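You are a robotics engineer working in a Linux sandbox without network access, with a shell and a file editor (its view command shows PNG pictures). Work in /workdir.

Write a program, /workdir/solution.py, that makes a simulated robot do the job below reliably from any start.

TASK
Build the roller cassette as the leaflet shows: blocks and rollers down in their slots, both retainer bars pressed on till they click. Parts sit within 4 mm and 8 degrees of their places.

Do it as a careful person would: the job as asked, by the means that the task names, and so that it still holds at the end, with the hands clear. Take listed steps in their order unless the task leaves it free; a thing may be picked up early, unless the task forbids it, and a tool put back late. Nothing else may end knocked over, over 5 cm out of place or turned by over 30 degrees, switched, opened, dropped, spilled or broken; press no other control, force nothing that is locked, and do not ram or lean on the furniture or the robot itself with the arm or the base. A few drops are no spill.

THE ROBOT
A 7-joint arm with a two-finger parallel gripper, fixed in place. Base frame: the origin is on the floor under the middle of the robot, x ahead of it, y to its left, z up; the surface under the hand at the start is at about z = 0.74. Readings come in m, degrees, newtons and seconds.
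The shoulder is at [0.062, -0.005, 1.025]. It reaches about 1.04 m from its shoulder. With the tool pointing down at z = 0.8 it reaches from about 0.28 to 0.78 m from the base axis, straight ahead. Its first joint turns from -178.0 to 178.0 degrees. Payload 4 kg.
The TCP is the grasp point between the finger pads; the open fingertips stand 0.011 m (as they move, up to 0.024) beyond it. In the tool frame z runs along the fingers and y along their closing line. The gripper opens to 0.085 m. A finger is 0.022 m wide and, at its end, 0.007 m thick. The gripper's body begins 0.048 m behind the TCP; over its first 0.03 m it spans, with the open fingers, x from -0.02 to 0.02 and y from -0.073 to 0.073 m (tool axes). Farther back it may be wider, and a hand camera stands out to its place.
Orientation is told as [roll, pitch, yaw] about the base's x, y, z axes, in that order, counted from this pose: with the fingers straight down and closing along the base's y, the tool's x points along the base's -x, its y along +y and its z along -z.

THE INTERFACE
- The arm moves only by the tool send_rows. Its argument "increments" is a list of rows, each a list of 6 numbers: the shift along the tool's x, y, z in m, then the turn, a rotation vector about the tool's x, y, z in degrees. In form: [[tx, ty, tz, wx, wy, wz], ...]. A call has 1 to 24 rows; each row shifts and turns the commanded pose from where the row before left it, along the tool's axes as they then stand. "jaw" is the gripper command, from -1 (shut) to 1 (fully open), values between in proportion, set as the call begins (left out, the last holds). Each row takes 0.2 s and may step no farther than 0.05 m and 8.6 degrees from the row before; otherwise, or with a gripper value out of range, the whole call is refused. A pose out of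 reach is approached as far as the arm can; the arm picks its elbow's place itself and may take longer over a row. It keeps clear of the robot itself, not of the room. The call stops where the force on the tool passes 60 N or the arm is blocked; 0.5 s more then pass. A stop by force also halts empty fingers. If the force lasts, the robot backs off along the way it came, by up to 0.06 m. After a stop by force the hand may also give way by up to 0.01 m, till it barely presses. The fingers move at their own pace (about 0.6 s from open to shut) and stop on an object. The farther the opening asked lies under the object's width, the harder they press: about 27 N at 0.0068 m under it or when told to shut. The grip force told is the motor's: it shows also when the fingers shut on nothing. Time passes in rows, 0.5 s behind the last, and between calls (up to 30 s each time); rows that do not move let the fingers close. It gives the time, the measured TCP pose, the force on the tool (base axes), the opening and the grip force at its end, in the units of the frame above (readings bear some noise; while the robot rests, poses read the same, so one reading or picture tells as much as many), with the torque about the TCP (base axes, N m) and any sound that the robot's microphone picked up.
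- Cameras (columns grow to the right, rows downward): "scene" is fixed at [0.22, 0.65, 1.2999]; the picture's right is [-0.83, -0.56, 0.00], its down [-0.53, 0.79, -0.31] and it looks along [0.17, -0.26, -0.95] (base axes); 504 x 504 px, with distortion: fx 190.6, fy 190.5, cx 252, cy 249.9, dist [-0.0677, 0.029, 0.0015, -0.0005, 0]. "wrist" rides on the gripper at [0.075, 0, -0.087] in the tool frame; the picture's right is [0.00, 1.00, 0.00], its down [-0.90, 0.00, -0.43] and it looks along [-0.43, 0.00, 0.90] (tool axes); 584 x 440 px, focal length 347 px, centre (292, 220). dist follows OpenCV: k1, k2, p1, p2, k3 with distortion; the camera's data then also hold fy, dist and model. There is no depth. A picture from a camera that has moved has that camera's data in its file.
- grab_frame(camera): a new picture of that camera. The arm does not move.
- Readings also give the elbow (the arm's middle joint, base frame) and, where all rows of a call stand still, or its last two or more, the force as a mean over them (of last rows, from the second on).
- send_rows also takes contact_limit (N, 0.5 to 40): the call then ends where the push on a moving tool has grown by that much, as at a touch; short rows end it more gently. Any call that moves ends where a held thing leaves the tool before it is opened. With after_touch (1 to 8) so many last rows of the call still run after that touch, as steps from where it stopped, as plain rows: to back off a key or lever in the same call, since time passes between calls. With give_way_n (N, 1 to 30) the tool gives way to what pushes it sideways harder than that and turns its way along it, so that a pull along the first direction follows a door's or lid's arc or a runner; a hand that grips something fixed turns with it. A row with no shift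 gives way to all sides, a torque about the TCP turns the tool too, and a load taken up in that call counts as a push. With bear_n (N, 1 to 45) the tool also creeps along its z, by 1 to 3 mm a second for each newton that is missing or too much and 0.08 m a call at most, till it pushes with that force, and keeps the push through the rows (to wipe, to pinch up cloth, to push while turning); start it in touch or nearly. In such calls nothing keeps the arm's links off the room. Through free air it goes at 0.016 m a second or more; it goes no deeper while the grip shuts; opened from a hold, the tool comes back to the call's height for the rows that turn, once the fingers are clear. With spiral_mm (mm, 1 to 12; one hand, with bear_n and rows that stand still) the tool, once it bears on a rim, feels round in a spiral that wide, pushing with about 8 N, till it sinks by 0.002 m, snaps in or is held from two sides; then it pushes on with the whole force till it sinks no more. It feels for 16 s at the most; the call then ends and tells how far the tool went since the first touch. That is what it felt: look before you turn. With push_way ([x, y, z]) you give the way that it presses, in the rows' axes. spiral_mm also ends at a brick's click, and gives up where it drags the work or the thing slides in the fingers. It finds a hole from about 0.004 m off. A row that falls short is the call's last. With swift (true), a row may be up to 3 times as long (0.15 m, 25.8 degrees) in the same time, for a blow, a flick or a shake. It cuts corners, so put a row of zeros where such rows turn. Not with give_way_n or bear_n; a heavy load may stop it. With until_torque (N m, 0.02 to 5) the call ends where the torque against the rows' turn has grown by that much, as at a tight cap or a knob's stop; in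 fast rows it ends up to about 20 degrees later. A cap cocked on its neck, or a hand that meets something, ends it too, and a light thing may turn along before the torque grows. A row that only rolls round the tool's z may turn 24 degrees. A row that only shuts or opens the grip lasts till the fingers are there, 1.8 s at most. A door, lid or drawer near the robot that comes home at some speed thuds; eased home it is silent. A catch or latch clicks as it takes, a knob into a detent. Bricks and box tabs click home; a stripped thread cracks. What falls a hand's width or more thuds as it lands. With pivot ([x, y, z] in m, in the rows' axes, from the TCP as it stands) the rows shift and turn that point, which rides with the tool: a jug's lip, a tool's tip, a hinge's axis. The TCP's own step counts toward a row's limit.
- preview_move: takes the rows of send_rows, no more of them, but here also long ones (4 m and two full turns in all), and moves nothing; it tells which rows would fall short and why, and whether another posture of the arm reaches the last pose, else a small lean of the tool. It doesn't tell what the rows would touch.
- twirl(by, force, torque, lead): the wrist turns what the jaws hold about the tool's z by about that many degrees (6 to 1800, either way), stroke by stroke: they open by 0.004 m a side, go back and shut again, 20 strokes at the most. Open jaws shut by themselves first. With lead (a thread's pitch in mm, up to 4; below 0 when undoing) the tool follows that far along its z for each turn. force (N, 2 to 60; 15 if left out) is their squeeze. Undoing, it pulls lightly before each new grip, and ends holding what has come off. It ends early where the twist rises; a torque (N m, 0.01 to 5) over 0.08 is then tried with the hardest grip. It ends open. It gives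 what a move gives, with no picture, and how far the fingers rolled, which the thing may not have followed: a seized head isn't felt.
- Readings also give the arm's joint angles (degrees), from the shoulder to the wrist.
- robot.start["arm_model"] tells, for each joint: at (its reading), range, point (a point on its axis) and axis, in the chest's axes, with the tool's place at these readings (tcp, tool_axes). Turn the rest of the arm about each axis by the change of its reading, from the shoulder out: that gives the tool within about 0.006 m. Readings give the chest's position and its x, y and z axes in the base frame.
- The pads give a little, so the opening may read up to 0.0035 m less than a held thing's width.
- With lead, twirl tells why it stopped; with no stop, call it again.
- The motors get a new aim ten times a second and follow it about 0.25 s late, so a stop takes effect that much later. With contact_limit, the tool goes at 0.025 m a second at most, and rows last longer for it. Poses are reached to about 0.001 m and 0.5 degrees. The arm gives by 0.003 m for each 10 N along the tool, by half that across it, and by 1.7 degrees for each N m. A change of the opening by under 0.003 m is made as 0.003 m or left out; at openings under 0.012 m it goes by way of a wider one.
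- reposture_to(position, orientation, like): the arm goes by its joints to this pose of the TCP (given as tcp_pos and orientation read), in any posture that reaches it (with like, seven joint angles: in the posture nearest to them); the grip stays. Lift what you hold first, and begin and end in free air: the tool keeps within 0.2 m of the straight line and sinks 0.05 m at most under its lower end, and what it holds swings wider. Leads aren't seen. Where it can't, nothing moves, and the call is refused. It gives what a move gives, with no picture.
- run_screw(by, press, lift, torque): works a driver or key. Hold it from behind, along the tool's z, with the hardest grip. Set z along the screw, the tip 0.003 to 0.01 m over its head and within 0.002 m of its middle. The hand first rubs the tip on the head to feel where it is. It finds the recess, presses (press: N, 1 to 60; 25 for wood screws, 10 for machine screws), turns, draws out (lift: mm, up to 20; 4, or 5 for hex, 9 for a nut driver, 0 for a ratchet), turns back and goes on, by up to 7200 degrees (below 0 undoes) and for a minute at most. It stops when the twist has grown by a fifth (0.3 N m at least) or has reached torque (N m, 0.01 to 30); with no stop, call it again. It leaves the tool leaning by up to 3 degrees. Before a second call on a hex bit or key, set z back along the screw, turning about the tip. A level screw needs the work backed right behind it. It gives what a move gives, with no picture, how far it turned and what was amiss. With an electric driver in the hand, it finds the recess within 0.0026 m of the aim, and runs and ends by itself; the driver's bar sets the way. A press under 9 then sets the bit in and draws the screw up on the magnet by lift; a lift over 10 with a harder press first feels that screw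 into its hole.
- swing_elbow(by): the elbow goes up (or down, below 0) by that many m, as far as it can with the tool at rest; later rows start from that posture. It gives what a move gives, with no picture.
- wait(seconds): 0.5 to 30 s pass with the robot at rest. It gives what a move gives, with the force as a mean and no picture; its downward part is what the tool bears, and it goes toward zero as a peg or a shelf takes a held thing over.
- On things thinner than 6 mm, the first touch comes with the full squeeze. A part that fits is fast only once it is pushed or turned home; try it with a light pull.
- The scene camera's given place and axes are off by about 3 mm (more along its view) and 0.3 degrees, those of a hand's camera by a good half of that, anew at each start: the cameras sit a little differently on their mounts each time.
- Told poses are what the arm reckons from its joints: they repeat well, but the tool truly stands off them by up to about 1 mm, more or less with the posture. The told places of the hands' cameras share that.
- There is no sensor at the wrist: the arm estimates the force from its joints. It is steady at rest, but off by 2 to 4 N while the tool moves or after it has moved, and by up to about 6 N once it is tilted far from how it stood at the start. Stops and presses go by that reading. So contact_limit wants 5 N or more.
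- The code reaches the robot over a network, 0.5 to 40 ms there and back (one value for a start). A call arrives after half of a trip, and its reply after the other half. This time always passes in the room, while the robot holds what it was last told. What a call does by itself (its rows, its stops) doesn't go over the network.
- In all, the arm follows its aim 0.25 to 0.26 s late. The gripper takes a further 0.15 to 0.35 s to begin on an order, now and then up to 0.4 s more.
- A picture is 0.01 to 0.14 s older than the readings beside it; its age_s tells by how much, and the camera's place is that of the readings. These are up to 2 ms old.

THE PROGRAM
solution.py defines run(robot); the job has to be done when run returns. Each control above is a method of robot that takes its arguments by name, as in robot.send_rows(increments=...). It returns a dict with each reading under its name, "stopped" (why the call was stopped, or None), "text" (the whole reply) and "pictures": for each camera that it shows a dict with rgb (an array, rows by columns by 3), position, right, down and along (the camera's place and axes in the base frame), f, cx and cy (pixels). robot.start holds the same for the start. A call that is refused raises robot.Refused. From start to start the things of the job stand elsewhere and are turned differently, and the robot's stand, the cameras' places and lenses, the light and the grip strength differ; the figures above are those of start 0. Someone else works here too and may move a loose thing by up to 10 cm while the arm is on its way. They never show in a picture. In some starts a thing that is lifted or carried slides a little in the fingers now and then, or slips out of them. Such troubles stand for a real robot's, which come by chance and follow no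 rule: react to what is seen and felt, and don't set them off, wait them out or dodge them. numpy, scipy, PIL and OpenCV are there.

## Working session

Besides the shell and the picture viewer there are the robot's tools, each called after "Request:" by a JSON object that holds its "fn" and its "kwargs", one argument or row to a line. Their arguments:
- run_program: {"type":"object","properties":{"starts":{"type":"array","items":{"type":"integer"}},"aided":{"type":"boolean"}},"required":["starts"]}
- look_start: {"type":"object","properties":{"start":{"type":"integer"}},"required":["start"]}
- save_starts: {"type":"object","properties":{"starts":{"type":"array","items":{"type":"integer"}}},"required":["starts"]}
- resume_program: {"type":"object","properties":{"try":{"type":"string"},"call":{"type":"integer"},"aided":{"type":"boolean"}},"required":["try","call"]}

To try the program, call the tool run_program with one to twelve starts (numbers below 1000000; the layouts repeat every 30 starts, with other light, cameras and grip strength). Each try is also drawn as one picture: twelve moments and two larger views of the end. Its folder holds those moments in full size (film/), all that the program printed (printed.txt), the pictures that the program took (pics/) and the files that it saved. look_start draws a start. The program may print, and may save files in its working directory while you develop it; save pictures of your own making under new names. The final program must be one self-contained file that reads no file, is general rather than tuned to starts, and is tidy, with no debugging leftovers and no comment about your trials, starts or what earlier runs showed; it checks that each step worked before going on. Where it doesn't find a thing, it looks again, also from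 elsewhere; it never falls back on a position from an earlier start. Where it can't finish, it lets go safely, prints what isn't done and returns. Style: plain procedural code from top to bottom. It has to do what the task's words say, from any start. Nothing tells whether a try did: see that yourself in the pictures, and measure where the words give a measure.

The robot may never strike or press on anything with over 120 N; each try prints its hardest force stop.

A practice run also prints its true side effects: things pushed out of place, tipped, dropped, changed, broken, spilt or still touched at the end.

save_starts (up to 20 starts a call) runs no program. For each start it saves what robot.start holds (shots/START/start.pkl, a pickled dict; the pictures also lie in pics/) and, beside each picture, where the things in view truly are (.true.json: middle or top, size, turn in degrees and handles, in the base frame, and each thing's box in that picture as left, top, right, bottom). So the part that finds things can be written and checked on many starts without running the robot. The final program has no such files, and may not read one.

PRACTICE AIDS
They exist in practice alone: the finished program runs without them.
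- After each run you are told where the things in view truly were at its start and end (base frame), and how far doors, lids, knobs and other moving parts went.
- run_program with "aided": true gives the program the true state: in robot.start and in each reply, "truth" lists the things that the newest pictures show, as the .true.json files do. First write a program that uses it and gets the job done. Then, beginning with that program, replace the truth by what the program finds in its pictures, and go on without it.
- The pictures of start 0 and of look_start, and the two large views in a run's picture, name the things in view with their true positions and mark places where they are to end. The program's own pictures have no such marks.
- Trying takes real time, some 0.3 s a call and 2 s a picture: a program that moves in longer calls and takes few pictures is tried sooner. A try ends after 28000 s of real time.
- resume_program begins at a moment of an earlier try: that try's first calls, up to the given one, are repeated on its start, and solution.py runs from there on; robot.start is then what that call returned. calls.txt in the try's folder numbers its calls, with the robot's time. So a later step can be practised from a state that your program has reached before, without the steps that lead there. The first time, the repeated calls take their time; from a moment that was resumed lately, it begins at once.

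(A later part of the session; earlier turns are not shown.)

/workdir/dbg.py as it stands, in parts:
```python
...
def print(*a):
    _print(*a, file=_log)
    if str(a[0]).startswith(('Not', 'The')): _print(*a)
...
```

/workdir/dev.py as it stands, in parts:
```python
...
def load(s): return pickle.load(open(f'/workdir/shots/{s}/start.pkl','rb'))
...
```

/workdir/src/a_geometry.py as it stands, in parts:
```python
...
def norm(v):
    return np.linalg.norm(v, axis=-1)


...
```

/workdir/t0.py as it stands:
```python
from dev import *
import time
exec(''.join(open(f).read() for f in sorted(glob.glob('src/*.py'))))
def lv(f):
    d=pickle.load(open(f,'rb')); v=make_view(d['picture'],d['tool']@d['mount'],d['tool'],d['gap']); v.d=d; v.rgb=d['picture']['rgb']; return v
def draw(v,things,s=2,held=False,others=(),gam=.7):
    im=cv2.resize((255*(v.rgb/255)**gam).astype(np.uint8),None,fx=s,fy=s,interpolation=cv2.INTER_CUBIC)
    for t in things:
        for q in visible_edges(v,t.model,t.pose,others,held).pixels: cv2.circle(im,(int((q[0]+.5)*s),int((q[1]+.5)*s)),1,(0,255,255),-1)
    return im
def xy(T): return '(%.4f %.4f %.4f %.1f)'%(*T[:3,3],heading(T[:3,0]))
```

```bash
cd /workdir; ls runs/011_start7 | grep -v pkl; python - <<'E'
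from t0 import *
for r in sorted(glob.glob('runs/011*')):
    last={}
    for f in sorted(glob.glob(r+'/v*.pkl')):
        d=pickle.load(open(f,'rb')); t=d['truth']
        if isinstance(t,dict): t=t['things']
        for x in t or []:
            n=x['name']; c=np.array(x['centre'])
            if n in last and norm(c-last[n])>0.003 and abs(c[2]-last[n][2])<0.002 and (c[2]<0.76 or 'frame' in n or 'cradle' in n): print(r[5:],f[-8:-4],d['tag'],n,last[n],c,x.get('tilt'))
            last[n]=c
print(list(last))
d=pickle.load(open('runs/011_start7/v051.pkl','rb')); print(d['truth'])
E
```

```text
calls.txt
film
film.png
log.txt
pics
printed.txt
solution.py
011_start1 v001 survey low bearing block [0.396 0.098 0.747] [ 0.435 -0.263  0.747] 0
011_start1 v001 survey low bearing block [ 0.435 -0.263  0.747] [ 0.619 -0.138  0.747] 0
011_start1 v001 survey low bearing block [ 0.619 -0.138  0.747] [ 0.719 -0.241  0.747] 0
011_start1 v001 survey tall bearing block [ 0.74  -0.192  0.753] [ 0.532 -0.353  0.753] 0
011_start1 v001 survey tall bearing block [ 0.532 -0.353  0.753] [ 0.549 -0.057  0.753] 0
011_start1 v001 survey tall bearing block [ 0.549 -0.057  0.753] [ 0.624 -0.231  0.753] 0
011_start1 v001 survey retainer bar [ 0.514 -0.266  0.749] [ 0.58  -0.37   0.749] 0
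011_start1 v002 survey low bearing block [ 0.719 -0.241  0.747] [0.396 0.098 0.747] 0
011_start1 v002 survey low bearing block [0.396 0.098 0.747] [ 0.435 -0.263  0.747] 0
011_start1 v002 survey low bearing block [ 0.435 -0.263  0.747] [ 0.619 -0.138  0.747] 0
011_start1 v002 survey low bearing block [ 0.619 -0.138  0.747] [ 0.719 -0.241  0.747] 0
011_start1 v002 survey tall bearing block [ 0.624 -0.231  0.753] [ 0.74  -0.192  0.753] 0
011_start1 v002 survey tall bearing block [ 0.74  -0.192  0.753] [ 0.532 -0.353  0.753] 0
011_start1 v002 survey tall bearing block [ 0.532 -0.353  0.753] [ 0.549 -0.057  0.753] 0
011_start1 v002 survey tall bearing block [ 0.549 -0.057  0.753] [ 0.624 -0.231  0.753] 0
011_start1 v002 survey retainer bar [ 0.58  -0.37   0.749] [ 0.514 -0.266  0.749] 0
011_start1 v002 survey retainer bar [ 0.514 -0.266  0.749] [ 0.58  -0.37   0.749] 0
011_start1 v003 survey low bearing block [ 0.719 -0.241  0.747] [0.396 0.098 0.747] 0
011_start1 v003 survey low bearing block [0.396 0.098 0.747] [ 0.435 -0.263  0.747] 0
011_start1 v003 survey low bearing block [ 0.435 -0.263  0.747] [ 0.619 -0.138  0.747] 0
011_start1 v003 survey low bearing block [ 0.619 -0.138  0.747] [ 0.719 -0.241  0.747] 0
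011_start1 v003 survey tall bearing block [ 0.624 -0.231  0.753] [ 0.74  -0.192  0.753] 0
011_start1 v003 survey tall bearing block [ 0.74  -0.192  0.753] [ 0.532 -0.353  0.753] 0
011_start1 v003 survey tall bearing block [ 0.532 -0.353  0.753] [ 0.549 -0.057  0.753] 0
011_start1 v003 survey tall bearing block [ 0.549 -0.057  0.753] [ 0.624 -0.231  0.753] 0
011_start1 v003 survey retainer bar [ 0.58  -0.37   0.749] [ 0.514 -0.266  0.749] 0
011_start1 v003 survey retainer bar [ 0.514 -0.266  0.749] [ 0.58  -0.37   0.749] 0
011_start1 v004 survey low bearing block [ 0.719 -0.241  0.747] [0.396 0.098 0.747] 0
011_start1 v004 survey low bearing block [0.396 0.098 0.747] [ 0.435 -0.263  0.747] 0
011_start1 v004 survey low bearing block [ 0.435 -0.263  0.747] [ 0.619 -0.138  0.747] 0
011_start1 v004 survey low bearing block [ 0.619 -0.138  0.747] [ 0.719 -0.241  0.747] 0
011_start1 v004 survey tall bearing block [ 0.624 -0.231  0.753] [ 0.74  -0.192  0.753] 0
011_start1 v004 survey tall bearing block [ 0.74  -0.192  0.753] [ 0.532 -0.353  0.753] 0
011_start1 v004 survey tall bearing block [ 0.532 -0.353  0.753] [ 0.549 -0.057  0.753] 0
011_start1 v004 survey tall bearing block [ 0.549 -0.057  0.753] [ 0.624 -0.231  0.753] 0
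011_start1 v004 survey retainer bar [ 0.58  -0.37   0.749] [ 0.514 -0.266  0.749] 0
011_start1 v004 survey retainer bar [ 0.514 -0.266  0.749] [ 0.58  -0.37   0.749] 0
011_start1 v005 take low bearing block [ 0.719 -0.241  0.747] [0.396 0.098 0.747] 0
011_start1 v005 take low bearing block [0.396 0.098 0.747] [ 0.435 -0.263  0.747] 0
011_start1 v005 take low bearing block [ 0.435 -0.263  0.747] [ 0.619 -0.138  0.747] 0
011_start1 v005 take low bearing block [ 0.619 -0.138  0.747] [ 0.719 -0.241  0.747] 0
011_start1 v005 take tall bearing block [ 0.624 -0.231  0.753] [ 0.74  -0.192  0.753] 0
011_start1 v005 take tall bearing block [ 0.74  -0.192  0.753] [ 0.532 -0.353  0.753] 0
011_start1 v005 take tall bearing block [ 0.532 -0.353  0.753] [ 0.549 -0.057  0.753] 0
011_start1 v005 take tall bearing block [ 0.549 -0.057  0.753] [ 0.624 -0.231  0.753] 0
011_start1 v005 take retainer bar [ 0.58  -0.37   0.749] [ 0.514 -0.266  0.749] 0
011_start1 v005 take retainer bar [ 0.514 -0.266  0.749] [ 0.58  -0.37   0.749] 0
011_start1 v006 sight low bearing block [ 0.435 -0.263  0.747] [ 0.619 -0.138  0.747] 0
011_start1 v006 sight low bearing block [ 0.619 -0.138  0.747] [ 0.719 -0.241  0.747] 0
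011_start1 v006 sight tall bearing block [ 0.624 -0.231  0.753] [ 0.74  -0.192  0.753] 0
011_start1 v006 sight tall bearing block [ 0.74  -0.192  0.753] [ 0.532 -0.353  0.753] 0
011_start1 v006 sight tall bearing block [ 0.532 -0.353  0.753] [ 0.549 -0.057  0.753] 0
011_start1 v006 sight tall bearing block [ 0.549 -0.057  0.753] [ 0.624 -0.231  0.753] 0
011_start1 v006 sight retainer bar [ 0.58  -0.37   0.749] [ 0.514 -0.266  0.749] 0
011_start1 v006 sight retainer bar [ 0.514 -0.266  0.749] [ 0.58  -0.37   0.749] 0
011_start1 v007 sight low bearing block [ 0.435 -0.263  0.747] [ 0.619 -0.138  0.747] 0
011_start1 v007 sight low bearing block [ 0.619 -0.138  0.747] [ 0.719 -0.241  0.747] 0
011_start1 v007 sight tall bearing block [ 0.624 -0.231  0.753] [ 0.74  -0.192  0.753] 0
011_start1 v007 sight tall bearing block [ 0.74  -0.192  0.753] [ 0.532 -0.353  0.753] 0
011_start1 v007 sight tall bearing block [ 0.532 -0.353  0.753] [ 0.549 -0.057  0.753] 0
011_start1 v007 sight tall bearing block [ 0.549 -0.057  0.753] [ 0.624 -0.231  0.753] 0
011_start1 v007 sight retainer bar [ 0.58  -0.37   0.749] [ 0.514 -0.266  0.749] 0
011_start1 v007 sight retainer bar [ 0.514 -0.266  0.749] [ 0.58  -0.37   0.749] 0
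011_start1 v008 sits low bearing block [ 0.435 -0.263  0.747] [ 0.619 -0.138  0.747] 0
011_start1 v008 sits low bearing block [ 0.619 -0.138  0.747] [ 0.719 -0.241  0.747] 0
011_start1 v008 sits tall bearing block [ 0.624 -0.231  0.753] [ 0.74  -0.192  0.753] 0
011_start1 v008 sits tall bearing block [ 0.74  -0.192  0.753] [ 0.532 -0.353  0.753] 0
011_start1 v008 sits tall bearing block [ 0.532 -0.353  0.753] [ 0.549 -0.057  0.753] 0
011_start1 v008 sits tall bearing block [ 0.549 -0.057  0.753] [ 0.624 -0.231  0.753] 0
011_start1 v008 sits retainer bar [ 0.58  -0.37   0.749] [ 0.514 -0.266  0.749] 0
011_start1 v008 sits retainer bar [ 0.514 -0.266  0.749] [ 0.58  -0.37   0.749] 0
011_start1 v009 take low bearing block [ 0.435 -0.263  0.747] [ 0.619 -0.138  0.747] 0
011_start1 v009 take low bearing block [ 0.619 -0.138  0.747] [ 0.719 -0.241  0.747] 0
011_start1 v009 take tall bearing block [ 0.624 -0.231  0.753] [ 0.74  -0.192  0.753] 0
011_start1 v009 take tall bearing block [ 0.74  -0.192  0.753] [ 0.532 -0.353  0.753] 0
011_start1 v009 take tall bearing block [ 0.532 -0.353  0.753] [ 0.549 -0.057  0.753] 0
011_start1 v009 take tall bearing block [ 0.549 -0.057  0.753] [ 0.624 -0.231  0.753] 0
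011_start1 v009 take retainer bar [ 0.58  -0.37   0.749] [ 0.514 -0.266  0.749] 0
011_start1 v009 take retainer bar [ 0.514 -0.266  0.749] [ 0.58  -0.37   0.749] 0
011_start1 v010 sight tall bearing block [ 0.624 -0.231  0.753] [ 0.74  -0.192  0.753] 0
011_start1 v010 sight tall bearing block [ 0.74  -0.192  0.753] [ 0.532 -0.353  0.753] 0
011_start1 v010 sight tall bearing block [ 0.532 -0.353  0.753] [ 0.549 -0.057  0.753] 0
011_start1 v010 sight tall bearing block [ 0.549 -0.057  0.753] [ 0.624 -0.231  0.753] 0
011_start1 v010 sight retainer bar [ 0.58  -0.37   0.749] [ 0.514 -0.266  0.749] 0
011_start1 v010 sight retainer bar [ 0.514 -0.266  0.749] [ 0.58  -0.37   0.749] 0
011_start1 v011 sight tall bearing block [ 0.624 -0.231  0.753] [ 0.74  -0.192  0.753] 0
011_start1 v011 sight tall bearing block [ 0.74  -0.192  0.753] [ 0.532 -0.353  0.753] 0
011_start1 v011 sight tall bearing block [ 0.532 -0.353  0.753] [ 0.549 -0.057  0.753] 0
011_start1 v011 sight tall bearing block [ 0.549 -0.057  0.753] [ 0.624 -0.231  0.753] 0
011_start1 v011 sight retainer bar [ 0.58  -0.37   0.749] [ 0.514 -0.266  0.749] 0
011_start1 v011 sight retainer bar [ 0.514 -0.266  0.749] [ 0.58  -0.37   0.749] 0
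011_start1 v012 sits tall bearing block [ 0.624 -0.231  0.753] [ 0.74  -0.192  0.753] 0
011_start1 v012 sits tall bearing block [ 0.74  -0.192  0.753] [ 0.532 -0.353  0.753] 0
011_start1 v012 sits tall bearing block [ 0.532 -0.353  0.753] [ 0.549 -0.057  0.753] 0
011_start1 v012 sits tall bearing block [ 0.549 -0.057  0.753] [ 0.624 -0.231  0.753] 0
011_start1 v012 sits retainer bar [ 0.58  -0.37   0.749] [ 0.514 -0.266  0.749] 0
011_start1 v012 sits retainer bar [ 0.514 -0.266  0.749] [ 0.58  -0.37   0.749] 0
011_start1 v013 take tall bearing block [ 0.624 -0.231  0.753] [ 0.74  -0.192  0.753] 0
011_start1 v013 take tall bearing block [ 0.74  -0.192  0.753] [ 0.532 -0.353  0.753] 0
011_start1 v013 take tall bearing block [ 0.532 -0.353  0.753] [ 0.549 -0.057  0.753] 0
011_start1 v013 take tall bearing block [ 0.549 -0.057  0.753] [ 0.624 -0.231  0.753] 0
011_start1 v013 take retainer bar [ 0.58  -0.37   0.749] [ 0.514 -0.266  0.749] 0
011_start1 v013 take retainer bar [ 0.514 -0.266  0.749] [ 0.58  -0.37   0.749] 0
011_start1 v014 sight tall bearing block [ 0.624 -0.231  0.753] [ 0.74  -0.192  0.753] 0
011_start1 v014 sight tall bearing block [ 0.74  -0.192  0.753] [ 0.532 -0.353  0.753] 0
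011_start1 v014 sight tall bearing block [ 0.532 -0.353  0.753] [ 0.549 -0.057  0.753] 0
011_start1 v014 sight tall bearing block [ 0.549 -0.057  0.753] [ 0.624 -0.231  0.753] 0
011_start1 v014 sight retainer bar [ 0.58  -0.37   0.749] [ 0.514 -0.266  0.749] 0
011_start1 v014 sight retainer bar [ 0.514 -0.266  0.749] [ 0.58  -0.37   0.749] 0
011_start1 v015 sight tall bearing block [ 0.624 -0.231  0.753] [ 0.74  -0.192  0.753] 0
011_start1 v015 sight tall bearing block [ 0.74  -0.192  0.753] [ 0.532 -0.353  0.753] 0
011_start1 v015 sight tall bearing block [ 0.532 -0.353  0.753] [ 0.549 -0.057  0.753] 0
011_start1 v015 sight tall bearing block [ 0.549 -0.057  0.753] [ 0.624 -0.231  0.753] 0
011_start1 v015 sight retainer bar [ 0.58  -0.37   0.749] [ 0.514 -0.266  0.749] 0
011_start1 v015 sight retainer bar [ 0.514 -0.266  0.749] [ 0.58  -0.37   0.749] 0
011_start1 v016 sits tall bearing block [ 0.624 -0.231  0.753] [ 0.74  -0.192  0.753] 0
011_start1 v016 sits tall bearing block [ 0.74  -0.192  0.753] [ 0.532 -0.353  0.753] 0
011_start1 v016 sits tall bearing block [ 0.532 -0.353  0.753] [ 0.549 -0.057  0.753] 0
011_start1 v016 sits tall bearing block [ 0.549 -0.057  0.753] [ 0.624 -0.231  0.753] 0
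011_start1 v016 sits retainer bar [ 0.58  -0.37   0.749] [ 0.514 -0.266  0.749] 0
011_start1 v016 sits retainer bar [ 0.514 -0.266  0.749] [ 0.58  -0.37   0.749] 0
011_start1 v017 take tall bearing block [ 0.624 -0.231  0.753] [ 0.74  -0.192  0.753] 0
011_start1 v017 take tall bearing block [ 0.74  -0.192  0.753] [ 0.532 -0.353  0.753] 0
011_start1 v017 take tall bearing block [ 0.532 -0.353  0.753] [ 0.549 -0.057  0.753] 0
011_start1 v017 take tall bearing block [ 0.549 -0.057  0.753] [ 0.624 -0.231  0.753] 0
011_start1 v017 take retainer bar [ 0.58  -0.37   0.749] [ 0.514 -0.266  0.749] 0
011_start1 v017 take retainer bar [ 0.514 -0.266  0.749] [ 0.58  -0.37   0.749] 0
011_start1 v018 sight tall bearing block [ 0.624 -0.231  0.753] [ 0.74  -0.192  0.753] 0
011_start1 v018 sight tall bearing block [ 0.74  -0.192  0.753] [ 0.532 -0.353  0.753] 0
011_start1 v018 sight tall bearing block [ 0.532 -0.353  0.753] [ 0.549 -0.057  0.753] 0
011_start1 v018 sight tall bearing block [ 0.549 -0.057  0.753] [ 0.624 -0.231  0.753] 0
011_start1 v018 sight retainer bar [ 0.58  -0.37   0.749] [ 0.514 -0.266  0.749] 0
011_start1 v018 sight retainer bar [ 0.514 -0.266  0.749] [ 0.58  -0.37   0.749] 0
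011_start1 v019 sight tall bearing block [ 0.624 -0.231  0.753] [ 0.74  -0.192  0.753] 0
011_start1 v019 sight tall bearing block [ 0.74  -0.192  0.753] [ 0.532 -0.353  0.753] 0
011_start1 v019 sight tall bearing block [ 0.532 -0.353  0.753] [ 0.549 -0.057  0.753] 0
011_start1 v019 sight tall bearing block [ 0.549 -0.057  0.753] [ 0.624 -0.231  0.753] 0
011_start1 v019 sight retainer bar [ 0.58  -0.37   0.749] [ 0.514 -0.266  0.749] 0
011_start1 v019 sight retainer bar [ 0.514 -0.266  0.749] [ 0.58  -0.37   0.749] 0
011_start1 v020 sits tall bearing block [ 0.624 -0.231  0.753] [ 0.74  -0.192  0.753] 0
011_start1 v020 sits tall bearing block [ 0.74  -0.192  0.753] [ 0.532 -0.353  0.753] 0
011_start1 v020 sits tall bearing block [ 0.532 -0.353  0.753] [ 0.549 -0.057  0.753] 0
011_start1 v020 sits tall bearing block [ 0.549 -0.057  0.753] [ 0.624 -0.231  0.753] 0
011_start1 v020 sits retainer bar [ 0.58  -0.37   0.749] [ 0.514 -0.266  0.749] 0
011_start1 v020 sits retainer bar [ 0.514 -0.266  0.749] [ 0.58  -0.37   0.749] 0
011_start1 v021 take tall bearing block [ 0.624 -0.231  0.753] [ 0.74  -0.192  0.753] 0
011_start1 v021 take tall bearing block [ 0.74  -0.192  0.753] [ 0.532 -0.353  0.753] 0
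011_start1 v021 take tall bearing block [ 0.532 -0.353  0.753] [ 0.549 -0.057  0.753] 0
011_start1 v021 take tall bearing block [ 0.549 -0.057  0.753] [ 0.624 -0.231  0.753] 0
011_start1 v021 take retainer bar [ 0.58  -0.37   0.749] [ 0.514 -0.266  0.749] 0
011_start1 v021 take retainer bar [ 0.514 -0.266  0.749] [ 0.58  -0.37   0.749] 0
011_start1 v022 sight tall bearing block [ 0.624 -0.231  0.753] [ 0.74  -0.192  0.753] 0
011_start1 v022 sight tall bearing block [ 0.74  -0.192  0.753] [ 0.532 -0.353  0.753] 0
011_start1 v022 sight tall bearing block [ 0.532 -0.353  0.753] [ 0.549 -0.057  0.753] 0
011_start1 v022 sight tall bearing block [ 0.549 -0.057  0.753] [ 0.624 -0.231  0.753] 0
011_start1 v022 sight retainer bar [ 0.58  -0.37   0.749] [ 0.514 -0.266  0.749] 0
011_start1 v022 sight retainer bar [ 0.514 -0.266  0.749] [ 0.58  -0.37   0.749] 0
011_start1 v023 sight tall bearing block [ 0.624 -0.231  0.753] [ 0.74  -0.192  0.753] 0
011_start1 v023 sight tall bearing block [ 0.74  -0.192  0.753] [ 0.532 -0.353  0.753] 0
011_start1 v023 sight tall bearing block [ 0.532 -0.353  0.753] [ 0.549 -0.057  0.753] 0
011_start1 v023 sight tall bearing block [ 0.549 -0.057  0.753] [ 0.624 -0.231  0.753] 0
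011_start1 v023 sight retainer bar [ 0.58  -0.37   0.749] [ 0.514 -0.266  0.749] 0
011_start1 v023 sight retainer bar [ 0.514 -0.266  0.749] [ 0.58  -0.37   0.749] 0
011_start1 v024 sits tall bearing block [ 0.624 -0.231  0.753] [ 0.74  -0.192  0.753] 0
011_start1 v024 sits tall bearing block [ 0.74  -0.192  0.753] [ 0.532 -0.353  0.753] 0
011_start1 v024 sits tall bearing block [ 0.532 -0.353  0.753] [ 0.549 -0.057  0.753] 0
011_start1 v024 sits tall bearing block [ 0.549 -0.057  0.753] [ 0.624 -0.231  0.753] 0
011_start1 v024 sits retainer bar [ 0.58  -0.37   0.749] [ 0.514 -0.266  0.749] 0
011_start1 v024 sits retainer bar [ 0.514 -0.266  0.749] [ 0.58  -0.37   0.749] 0
011_start1 v025 take tall bearing block [ 0.624 -0.231  0.753] [ 0.74  -0.192  0.753] 0
011_start1 v025 take tall bearing block [ 0.74  -0.192  0.753] [ 0.532 -0.353  0.753] 0
011_start1 v025 take tall bearing block [ 0.532 -0.353  0.753] [ 0.549 -0.057  0.753] 0
011_start1 v025 take tall bearing block [ 0.549 -0.057  0.753] [ 0.624 -0.231  0.753] 0
< truncated lines 181-2161 >
... bearing block [0.422 0.176 0.753] [0.655 0.166 0.753] 0
011_start9 v027 take tall bearing block [0.655 0.166 0.753] [0.676 0.358 0.753] 0
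011_start9 v027 take retainer bar [0.595 0.125 0.749] [0.578 0.266 0.749] 0
011_start9 v027 take retainer bar [0.578 0.266 0.749] [0.595 0.125 0.749] 0
011_start9 v028 sight tall bearing block [0.676 0.358 0.753] [0.521 0.548 0.753] 0
011_start9 v028 sight tall bearing block [0.521 0.548 0.753] [0.422 0.176 0.753] 0
011_start9 v028 sight tall bearing block [0.422 0.176 0.753] [0.655 0.166 0.753] 0
011_start9 v028 sight tall bearing block [0.655 0.166 0.753] [0.676 0.358 0.753] 0
011_start9 v028 sight retainer bar [0.595 0.125 0.749] [0.578 0.266 0.749] 0
011_start9 v028 sight retainer bar [0.578 0.266 0.749] [0.595 0.125 0.749] 0
011_start9 v029 sight tall bearing block [0.676 0.358 0.753] [0.521 0.548 0.753] 0
011_start9 v029 sight tall bearing block [0.521 0.548 0.753] [0.422 0.176 0.753] 0
011_start9 v029 sight tall bearing block [0.422 0.176 0.753] [0.655 0.166 0.753] 0
011_start9 v029 sight tall bearing block [0.655 0.166 0.753] [0.676 0.358 0.753] 0
011_start9 v029 sight retainer bar [0.595 0.125 0.749] [0.578 0.266 0.749] 0
011_start9 v029 sight retainer bar [0.578 0.266 0.749] [0.595 0.125 0.749] 0
011_start9 v030 sits tall bearing block [0.676 0.358 0.753] [0.521 0.548 0.753] 0
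011_start9 v030 sits tall bearing block [0.521 0.548 0.753] [0.422 0.176 0.753] 0
011_start9 v030 sits tall bearing block [0.422 0.176 0.753] [0.655 0.166 0.753] 0
011_start9 v030 sits tall bearing block [0.655 0.166 0.753] [0.676 0.358 0.753] 0
011_start9 v030 sits retainer bar [0.595 0.125 0.749] [0.578 0.266 0.749] 0
011_start9 v030 sits retainer bar [0.578 0.266 0.749] [0.595 0.125 0.749] 0
011_start9 v031 take tall bearing block [0.676 0.358 0.753] [0.521 0.548 0.753] 0
011_start9 v031 take tall bearing block [0.521 0.548 0.753] [0.422 0.176 0.753] 0
011_start9 v031 take tall bearing block [0.422 0.176 0.753] [0.655 0.166 0.753] 0
011_start9 v031 take tall bearing block [0.655 0.166 0.753] [0.676 0.358 0.753] 0
011_start9 v031 take retainer bar [0.595 0.125 0.749] [0.578 0.266 0.749] 0
011_start9 v031 take retainer bar [0.578 0.266 0.749] [0.595 0.125 0.749] 0
011_start9 v032 sight tall bearing block [0.422 0.176 0.753] [0.655 0.166 0.753] 0
011_start9 v032 sight tall bearing block [0.655 0.166 0.753] [0.676 0.358 0.753] 0
011_start9 v032 sight retainer bar [0.595 0.125 0.749] [0.578 0.266 0.749] 0
011_start9 v032 sight retainer bar [0.578 0.266 0.749] [0.595 0.125 0.749] 0
011_start9 v033 sight tall bearing block [0.422 0.176 0.753] [0.655 0.166 0.753] 0
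011_start9 v033 sight tall bearing block [0.655 0.166 0.753] [0.676 0.358 0.753] 0
011_start9 v033 sight retainer bar [0.595 0.125 0.749] [0.578 0.266 0.749] 0
011_start9 v033 sight retainer bar [0.578 0.266 0.749] [0.595 0.125 0.749] 0
011_start9 v034 sits tall bearing block [0.422 0.176 0.753] [0.655 0.166 0.753] 0
011_start9 v034 sits tall bearing block [0.655 0.166 0.753] [0.676 0.358 0.753] 0
011_start9 v034 sits retainer bar [0.595 0.125 0.749] [0.578 0.266 0.749] 0
011_start9 v034 sits retainer bar [0.578 0.266 0.749] [0.595 0.125 0.749] 0
011_start9 v035 take tall bearing block [0.422 0.176 0.753] [0.655 0.166 0.753] 0
011_start9 v035 take tall bearing block [0.655 0.166 0.753] [0.676 0.358 0.753] 0
011_start9 v035 take retainer bar [0.595 0.125 0.749] [0.578 0.266 0.749] 0
011_start9 v035 take retainer bar [0.578 0.266 0.749] [0.595 0.125 0.749] 0
011_start9 v036 sight tall bearing block [0.655 0.166 0.753] [0.676 0.358 0.753] 0
011_start9 v036 sight retainer bar [0.595 0.125 0.749] [0.578 0.266 0.749] 0
011_start9 v036 sight retainer bar [0.578 0.266 0.749] [0.595 0.125 0.749] 0
011_start9 v037 sight tall bearing block [0.655 0.166 0.753] [0.676 0.358 0.753] 0
011_start9 v037 sight retainer bar [0.595 0.125 0.749] [0.578 0.266 0.749] 0
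011_start9 v037 sight retainer bar [0.578 0.266 0.749] [0.595 0.125 0.749] 0
011_start9 v038 sight tall bearing block [0.655 0.166 0.753] [0.676 0.358 0.753] 0
011_start9 v038 sight retainer bar [0.595 0.125 0.749] [0.578 0.266 0.749] 0
011_start9 v038 sight retainer bar [0.578 0.266 0.749] [0.595 0.125 0.749] 0
011_start9 v039 sight tall bearing block [0.655 0.166 0.753] [0.676 0.358 0.753] 0
011_start9 v039 sight retainer bar [0.595 0.125 0.749] [0.578 0.266 0.749] 0
011_start9 v039 sight retainer bar [0.578 0.266 0.749] [0.595 0.125 0.749] 0
011_start9 v040 sight tall bearing block [0.655 0.166 0.753] [0.676 0.358 0.753] 0
011_start9 v040 sight retainer bar [0.595 0.125 0.749] [0.578 0.266 0.749] 0
011_start9 v040 sight retainer bar [0.578 0.266 0.749] [0.595 0.125 0.749] 0
011_start9 v041 sight tall bearing block [0.655 0.166 0.753] [0.676 0.358 0.753] 0
011_start9 v041 sight retainer bar [0.595 0.125 0.749] [0.578 0.266 0.749] 0
011_start9 v041 sight retainer bar [0.578 0.266 0.749] [0.595 0.125 0.749] 0
011_start9 v042 put_down tall bearing block [0.655 0.166 0.753] [0.676 0.358 0.753] 0
011_start9 v042 put_down retainer bar [0.595 0.125 0.749] [0.578 0.266 0.749] 0
011_start9 v042 put_down retainer bar [0.578 0.266 0.749] [0.595 0.125 0.749] 0
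011_start9 v043 take tall bearing block [0.462 0.185 0.753] [0.655 0.166 0.753] 0
011_start9 v043 take tall bearing block [0.655 0.166 0.753] [0.676 0.358 0.753] 0
011_start9 v043 take retainer bar [0.595 0.125 0.749] [0.578 0.266 0.749] 0
011_start9 v043 take retainer bar [0.578 0.266 0.749] [0.595 0.125 0.749] 0
011_start9 v044 sight tall bearing block [0.655 0.166 0.753] [0.676 0.358 0.753] 0
011_start9 v044 sight retainer bar [0.595 0.125 0.749] [0.578 0.266 0.749] 0
011_start9 v044 sight retainer bar [0.578 0.266 0.749] [0.595 0.125 0.749] 0
011_start9 v045 sight tall bearing block [0.655 0.166 0.753] [0.676 0.358 0.753] 0
011_start9 v045 sight retainer bar [0.595 0.125 0.749] [0.578 0.266 0.749] 0
011_start9 v045 sight retainer bar [0.578 0.266 0.749] [0.595 0.125 0.749] 0
011_start9 v046 sight tall bearing block [0.655 0.166 0.753] [0.676 0.358 0.753] 0
011_start9 v046 sight retainer bar [0.595 0.125 0.749] [0.578 0.266 0.749] 0
011_start9 v046 sight retainer bar [0.578 0.266 0.749] [0.595 0.125 0.749] 0
011_start9 v047 sight tall bearing block [0.655 0.166 0.753] [0.676 0.358 0.753] 0
011_start9 v047 sight retainer bar [0.595 0.125 0.749] [0.578 0.266 0.749] 0
011_start9 v047 sight retainer bar [0.578 0.266 0.749] [0.595 0.125 0.749] 0
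011_start9 v048 sits tall bearing block [0.655 0.166 0.753] [0.676 0.358 0.753] 0
011_start9 v048 sits retainer bar [0.595 0.125 0.749] [0.578 0.266 0.749] 0
011_start9 v048 sits retainer bar [0.578 0.266 0.749] [0.595 0.125 0.749] 0
011_start9 v049 take tall bearing block [0.655 0.166 0.753] [0.676 0.358 0.753] 0
011_start9 v049 take retainer bar [0.595 0.125 0.749] [0.578 0.266 0.749] 0
011_start9 v049 take retainer bar [0.578 0.266 0.749] [0.595 0.125 0.749] 0
011_start9 v050 sight retainer bar [0.595 0.125 0.749] [0.578 0.266 0.749] 0
011_start9 v050 sight retainer bar [0.578 0.266 0.749] [0.595 0.125 0.749] 0
011_start9 v051 sight retainer bar [0.595 0.125 0.749] [0.578 0.266 0.749] 0
011_start9 v051 sight retainer bar [0.578 0.266 0.749] [0.595 0.125 0.749] 0
011_start9 v052 sits retainer bar [0.595 0.125 0.749] [0.578 0.266 0.749] 0
011_start9 v052 sits retainer bar [0.578 0.266 0.749] [0.595 0.125 0.749] 0
011_start9 v053 take retainer bar [0.595 0.125 0.749] [0.578 0.266 0.749] 0
011_start9 v053 take retainer bar [0.578 0.266 0.749] [0.595 0.125 0.749] 0
011_start9 v054 sight retainer bar [0.595 0.125 0.749] [0.578 0.266 0.749] 0
011_start9 v054 sight retainer bar [0.578 0.266 0.749] [0.595 0.125 0.749] 0
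011_start9 v055 sight retainer bar [0.595 0.125 0.749] [0.578 0.266 0.749] 0
011_start9 v055 sight retainer bar [0.578 0.266 0.749] [0.595 0.125 0.749] 0
011_start9 v056 sight retainer bar [0.595 0.125 0.749] [0.578 0.266 0.749] 0
011_start9 v056 sight retainer bar [0.578 0.266 0.749] [0.595 0.125 0.749] 0
011_start9 v057 sight retainer bar [0.595 0.125 0.749] [0.578 0.266 0.749] 0
011_start9 v057 sight retainer bar [0.578 0.266 0.749] [0.595 0.125 0.749] 0
011_start9 v058 sight retainer bar [0.595 0.125 0.749] [0.578 0.266 0.749] 0
011_start9 v058 sight retainer bar [0.578 0.266 0.749] [0.595 0.125 0.749] 0
011_start9 v059 sight retainer bar [0.595 0.125 0.749] [0.578 0.266 0.749] 0
011_start9 v059 sight retainer bar [0.578 0.266 0.749] [0.595 0.125 0.749] 0
011_start9 v060 put_down retainer bar [0.595 0.125 0.749] [0.578 0.266 0.749] 0
011_start9 v060 put_down retainer bar [0.578 0.266 0.749] [0.595 0.125 0.749] 0
011_start9 v061 take retainer bar [0.595 0.125 0.749] [0.578 0.266 0.749] 0
011_start9 v061 take retainer bar [0.578 0.266 0.749] [0.595 0.125 0.749] 0
011_start9 v062 sight retainer bar [0.595 0.125 0.749] [0.578 0.266 0.749] 0
011_start9 v062 sight retainer bar [0.578 0.266 0.749] [0.595 0.125 0.749] 0
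011_start9 v063 sight retainer bar [0.595 0.125 0.749] [0.578 0.266 0.749] 0
011_start9 v063 sight retainer bar [0.578 0.266 0.749] [0.595 0.125 0.749] 0
011_start9 v064 sight retainer bar [0.595 0.125 0.749] [0.578 0.266 0.749] 0
011_start9 v064 sight retainer bar [0.578 0.266 0.749] [0.595 0.125 0.749] 0
011_start9 v065 sight retainer bar [0.595 0.125 0.749] [0.578 0.266 0.749] 0
011_start9 v065 sight retainer bar [0.578 0.266 0.749] [0.595 0.125 0.749] 0
011_start9 v066 sight retainer bar [0.595 0.125 0.749] [0.578 0.266 0.749] 0
011_start9 v066 sight retainer bar [0.578 0.266 0.749] [0.595 0.125 0.749] 0
011_start9 v067 sight retainer bar [0.595 0.125 0.749] [0.578 0.266 0.749] 0
011_start9 v067 sight retainer bar [0.578 0.266 0.749] [0.595 0.125 0.749] 0
011_start9 v068 put_down retainer bar [0.595 0.125 0.749] [0.578 0.266 0.749] 0
011_start9 v068 put_down retainer bar [0.578 0.266 0.749] [0.595 0.125 0.749] 0
011_start9 v069 take retainer bar [0.595 0.125 0.749] [0.578 0.266 0.749] 0
011_start9 v069 take retainer bar [0.578 0.266 0.749] [0.595 0.125 0.749] 0
011_start9 v070 sight retainer bar [0.595 0.125 0.749] [0.578 0.266 0.749] 0
011_start9 v070 sight retainer bar [0.578 0.266 0.749] [0.595 0.125 0.749] 0
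011_start9 v071 sight retainer bar [0.595 0.125 0.749] [0.578 0.266 0.749] 0
011_start9 v071 sight retainer bar [0.578 0.266 0.749] [0.595 0.125 0.749] 0
011_start9 v072 sits retainer bar [0.595 0.125 0.749] [0.578 0.266 0.749] 0
011_start9 v072 sits retainer bar [0.578 0.266 0.749] [0.595 0.125 0.749] 0
011_start9 v073 take retainer bar [0.595 0.125 0.749] [0.578 0.266 0.749] 0
011_start9 v073 take retainer bar [0.578 0.266 0.749] [0.595 0.125 0.749] 0
011_start9 v074 sight retainer bar [0.595 0.125 0.749] [0.578 0.266 0.749] 0
011_start9 v074 sight retainer bar [0.578 0.266 0.749] [0.595 0.125 0.749] 0
011_start9 v075 sight retainer bar [0.595 0.125 0.749] [0.578 0.266 0.749] 0
011_start9 v075 sight retainer bar [0.578 0.266 0.749] [0.595 0.125 0.749] 0
011_start9 v076 sits retainer bar [0.595 0.125 0.749] [0.578 0.266 0.749] 0
011_start9 v076 sits retainer bar [0.578 0.266 0.749] [0.595 0.125 0.749] 0
011_start9 v077 take retainer bar [0.595 0.125 0.749] [0.578 0.266 0.749] 0
011_start9 v077 take retainer bar [0.578 0.266 0.749] [0.595 0.125 0.749] 0
011_start9 v078 sight retainer bar [0.595 0.125 0.749] [0.578 0.266 0.749] 0
011_start9 v078 sight retainer bar [0.578 0.266 0.749] [0.595 0.125 0.749] 0
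011_start9 v079 sight retainer bar [0.595 0.125 0.749] [0.578 0.266 0.749] 0
011_start9 v079 sight retainer bar [0.578 0.266 0.749] [0.595 0.125 0.749] 0
011_start9 v080 sits retainer bar [0.595 0.125 0.749] [0.578 0.266 0.749] 0
011_start9 v080 sits retainer bar [0.578 0.266 0.749] [0.595 0.125 0.749] 0
011_start9 v081 take retainer bar [0.595 0.125 0.749] [0.578 0.266 0.749] 0
011_start9 v081 take retainer bar [0.578 0.266 0.749] [0.595 0.125 0.749] 0
011_start9 v082 sight retainer bar [0.595 0.125 0.749] [0.578 0.266 0.749] 0
011_start9 v082 sight retainer bar [0.578 0.266 0.749] [0.595 0.125 0.749] 0
011_start9 v083 sight retainer bar [0.595 0.125 0.749] [0.578 0.266 0.749] 0
011_start9 v083 sight retainer bar [0.578 0.266 0.749] [0.595 0.125 0.749] 0
011_start9 v084 sits retainer bar [0.595 0.125 0.749] [0.578 0.266 0.749] 0
011_start9 v084 sits retainer bar [0.578 0.266 0.749] [0.595 0.125 0.749] 0
011_start9 v085 take retainer bar [0.595 0.125 0.749] [0.578 0.266 0.749] 0
011_start9 v085 take retainer bar [0.578 0.266 0.749] [0.595 0.125 0.749] 0
['cassette frame', 'low bearing block', 'tall bearing block', 'metal roller', 'rubber roller', 'adhesive roll', 'retainer bar']
[{'name': 'cassette frame', 'centre': [0.383, 0.399, 0.787], 'size': [0.22, 0.12, 0.095], 'yaw': 148.0, 'tilt': 0, 'foot_top_z': [0.74, 0.835]}, {'name': 'low bearing block', 'centre': [0.466, 0.372, 0.761], 'size': [0.019, 0.026, 0.015], 'yaw': -32.0, 'tilt': 0, 'foot_top_z': [0.754, 0.769]}, {'name': 'low bearing block', 'centre': [0.444, 0.335, 0.761], 'size': [0.019, 0.026, 0.015], 'yaw': -32.0, 'tilt': 0, 'foot_top_z': [0.754, 0.769]}, {'name': 'low bearing block', 'centre': [0.3, 0.426, 0.761], 'size': [0.019, 0.026, 0.015], 'yaw': -32.0, 'tilt': 0, 'foot_top_z': [0.754, 0.769]}, {'name': 'low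 bearing block', 'centre': [0.323, 0.462, 0.761], 'size': [0.019, 0.026, 0.015], 'yaw': 148.0, 'tilt': 0, 'foot_top_z': [0.754, 0.768]}, {'name': 'tall bearing block', 'centre': [0.323, 0.462, 0.782], 'size': [0.019, 0.026, 0.027], 'yaw': 148.0, 'tilt': 0, 'foot_top_z': [0.768, 0.795]}, {'name': 'tall bearing block', 'centre': [0.466, 0.372, 0.782], 'size': [0.019, 0.026, 0.027], 'yaw': 148.0, 'tilt': 0, 'foot_top_z': [0.768, 0.795]}, {'name': 'tall bearing block', 'centre': [0.3, 0.426, 0.782], 'size': [0.019, 0.026, 0.027], 'yaw': -32.0, 'tilt': 0, 'foot_top_z': [0.769, 0.796]}, {'name': 'tall bearing block', 'centre': [0.444, 0.336, 0.782], 'size': [0.019, 0.026, 0.027], 'yaw': -32.0, 'tilt': 0, 'foot_top_z': [0.769, 0.796]}, {'name': 'metal roller', 'centre': [0.372, 0.381, 0.764], 'size': [0.194, 0.024, 0.024], 'yaw': -32.0, 'tilt': 11, 'foot_top_z': [0.75, 0.778]}, {'name': 'rubber roller', 'centre': [0.395, 0.417, 0.789], 'size': [0.194, 0.024, 0.024], 'yaw': -32.0, 'tilt': 11, 'foot_top_z': [0.775, 0.803]}, {'name': 'metal roller', 'centre': [0.395, 0.417, 0.764], 'size': [0.194, 0.024, 0.024], 'yaw': -32.0, 'tilt': 11, 'foot_top_z': [0.75, 0.778]}, {'name': 'rubber roller', 'centre': [0.208, 0.547, 0.785], 'size': [0.194, 0.024, 0.024], 'yaw': -34.0, 'tilt': 6, 'foot_top_z': [0.772, 0.798]}, {'name': 'adhesive roll', 'centre': [0.21, 0.704, 0.77], 'size': [0.194, 0.044, 0.044], 'yaw': -34.0, 'tilt': 11, 'foot_top_z': [0.744, 0.796]}, {'name': 'retainer bar', 'centre': [0.495, 0.471, 0.749], 'size': [0.016, 0.1, 0.018], 'yaw': -120.0, 'tilt': 0, 'foot_top_z': [0.74, 0.758]}, {'name': 'retainer bar', 'centre': [0.638, 0.191, 0.749], 'size': [0.016, 0.1, 0.018], 'yaw': -38.0, 'tilt': 0, 'foot_top_z': [0.74, 0.758]}]
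```

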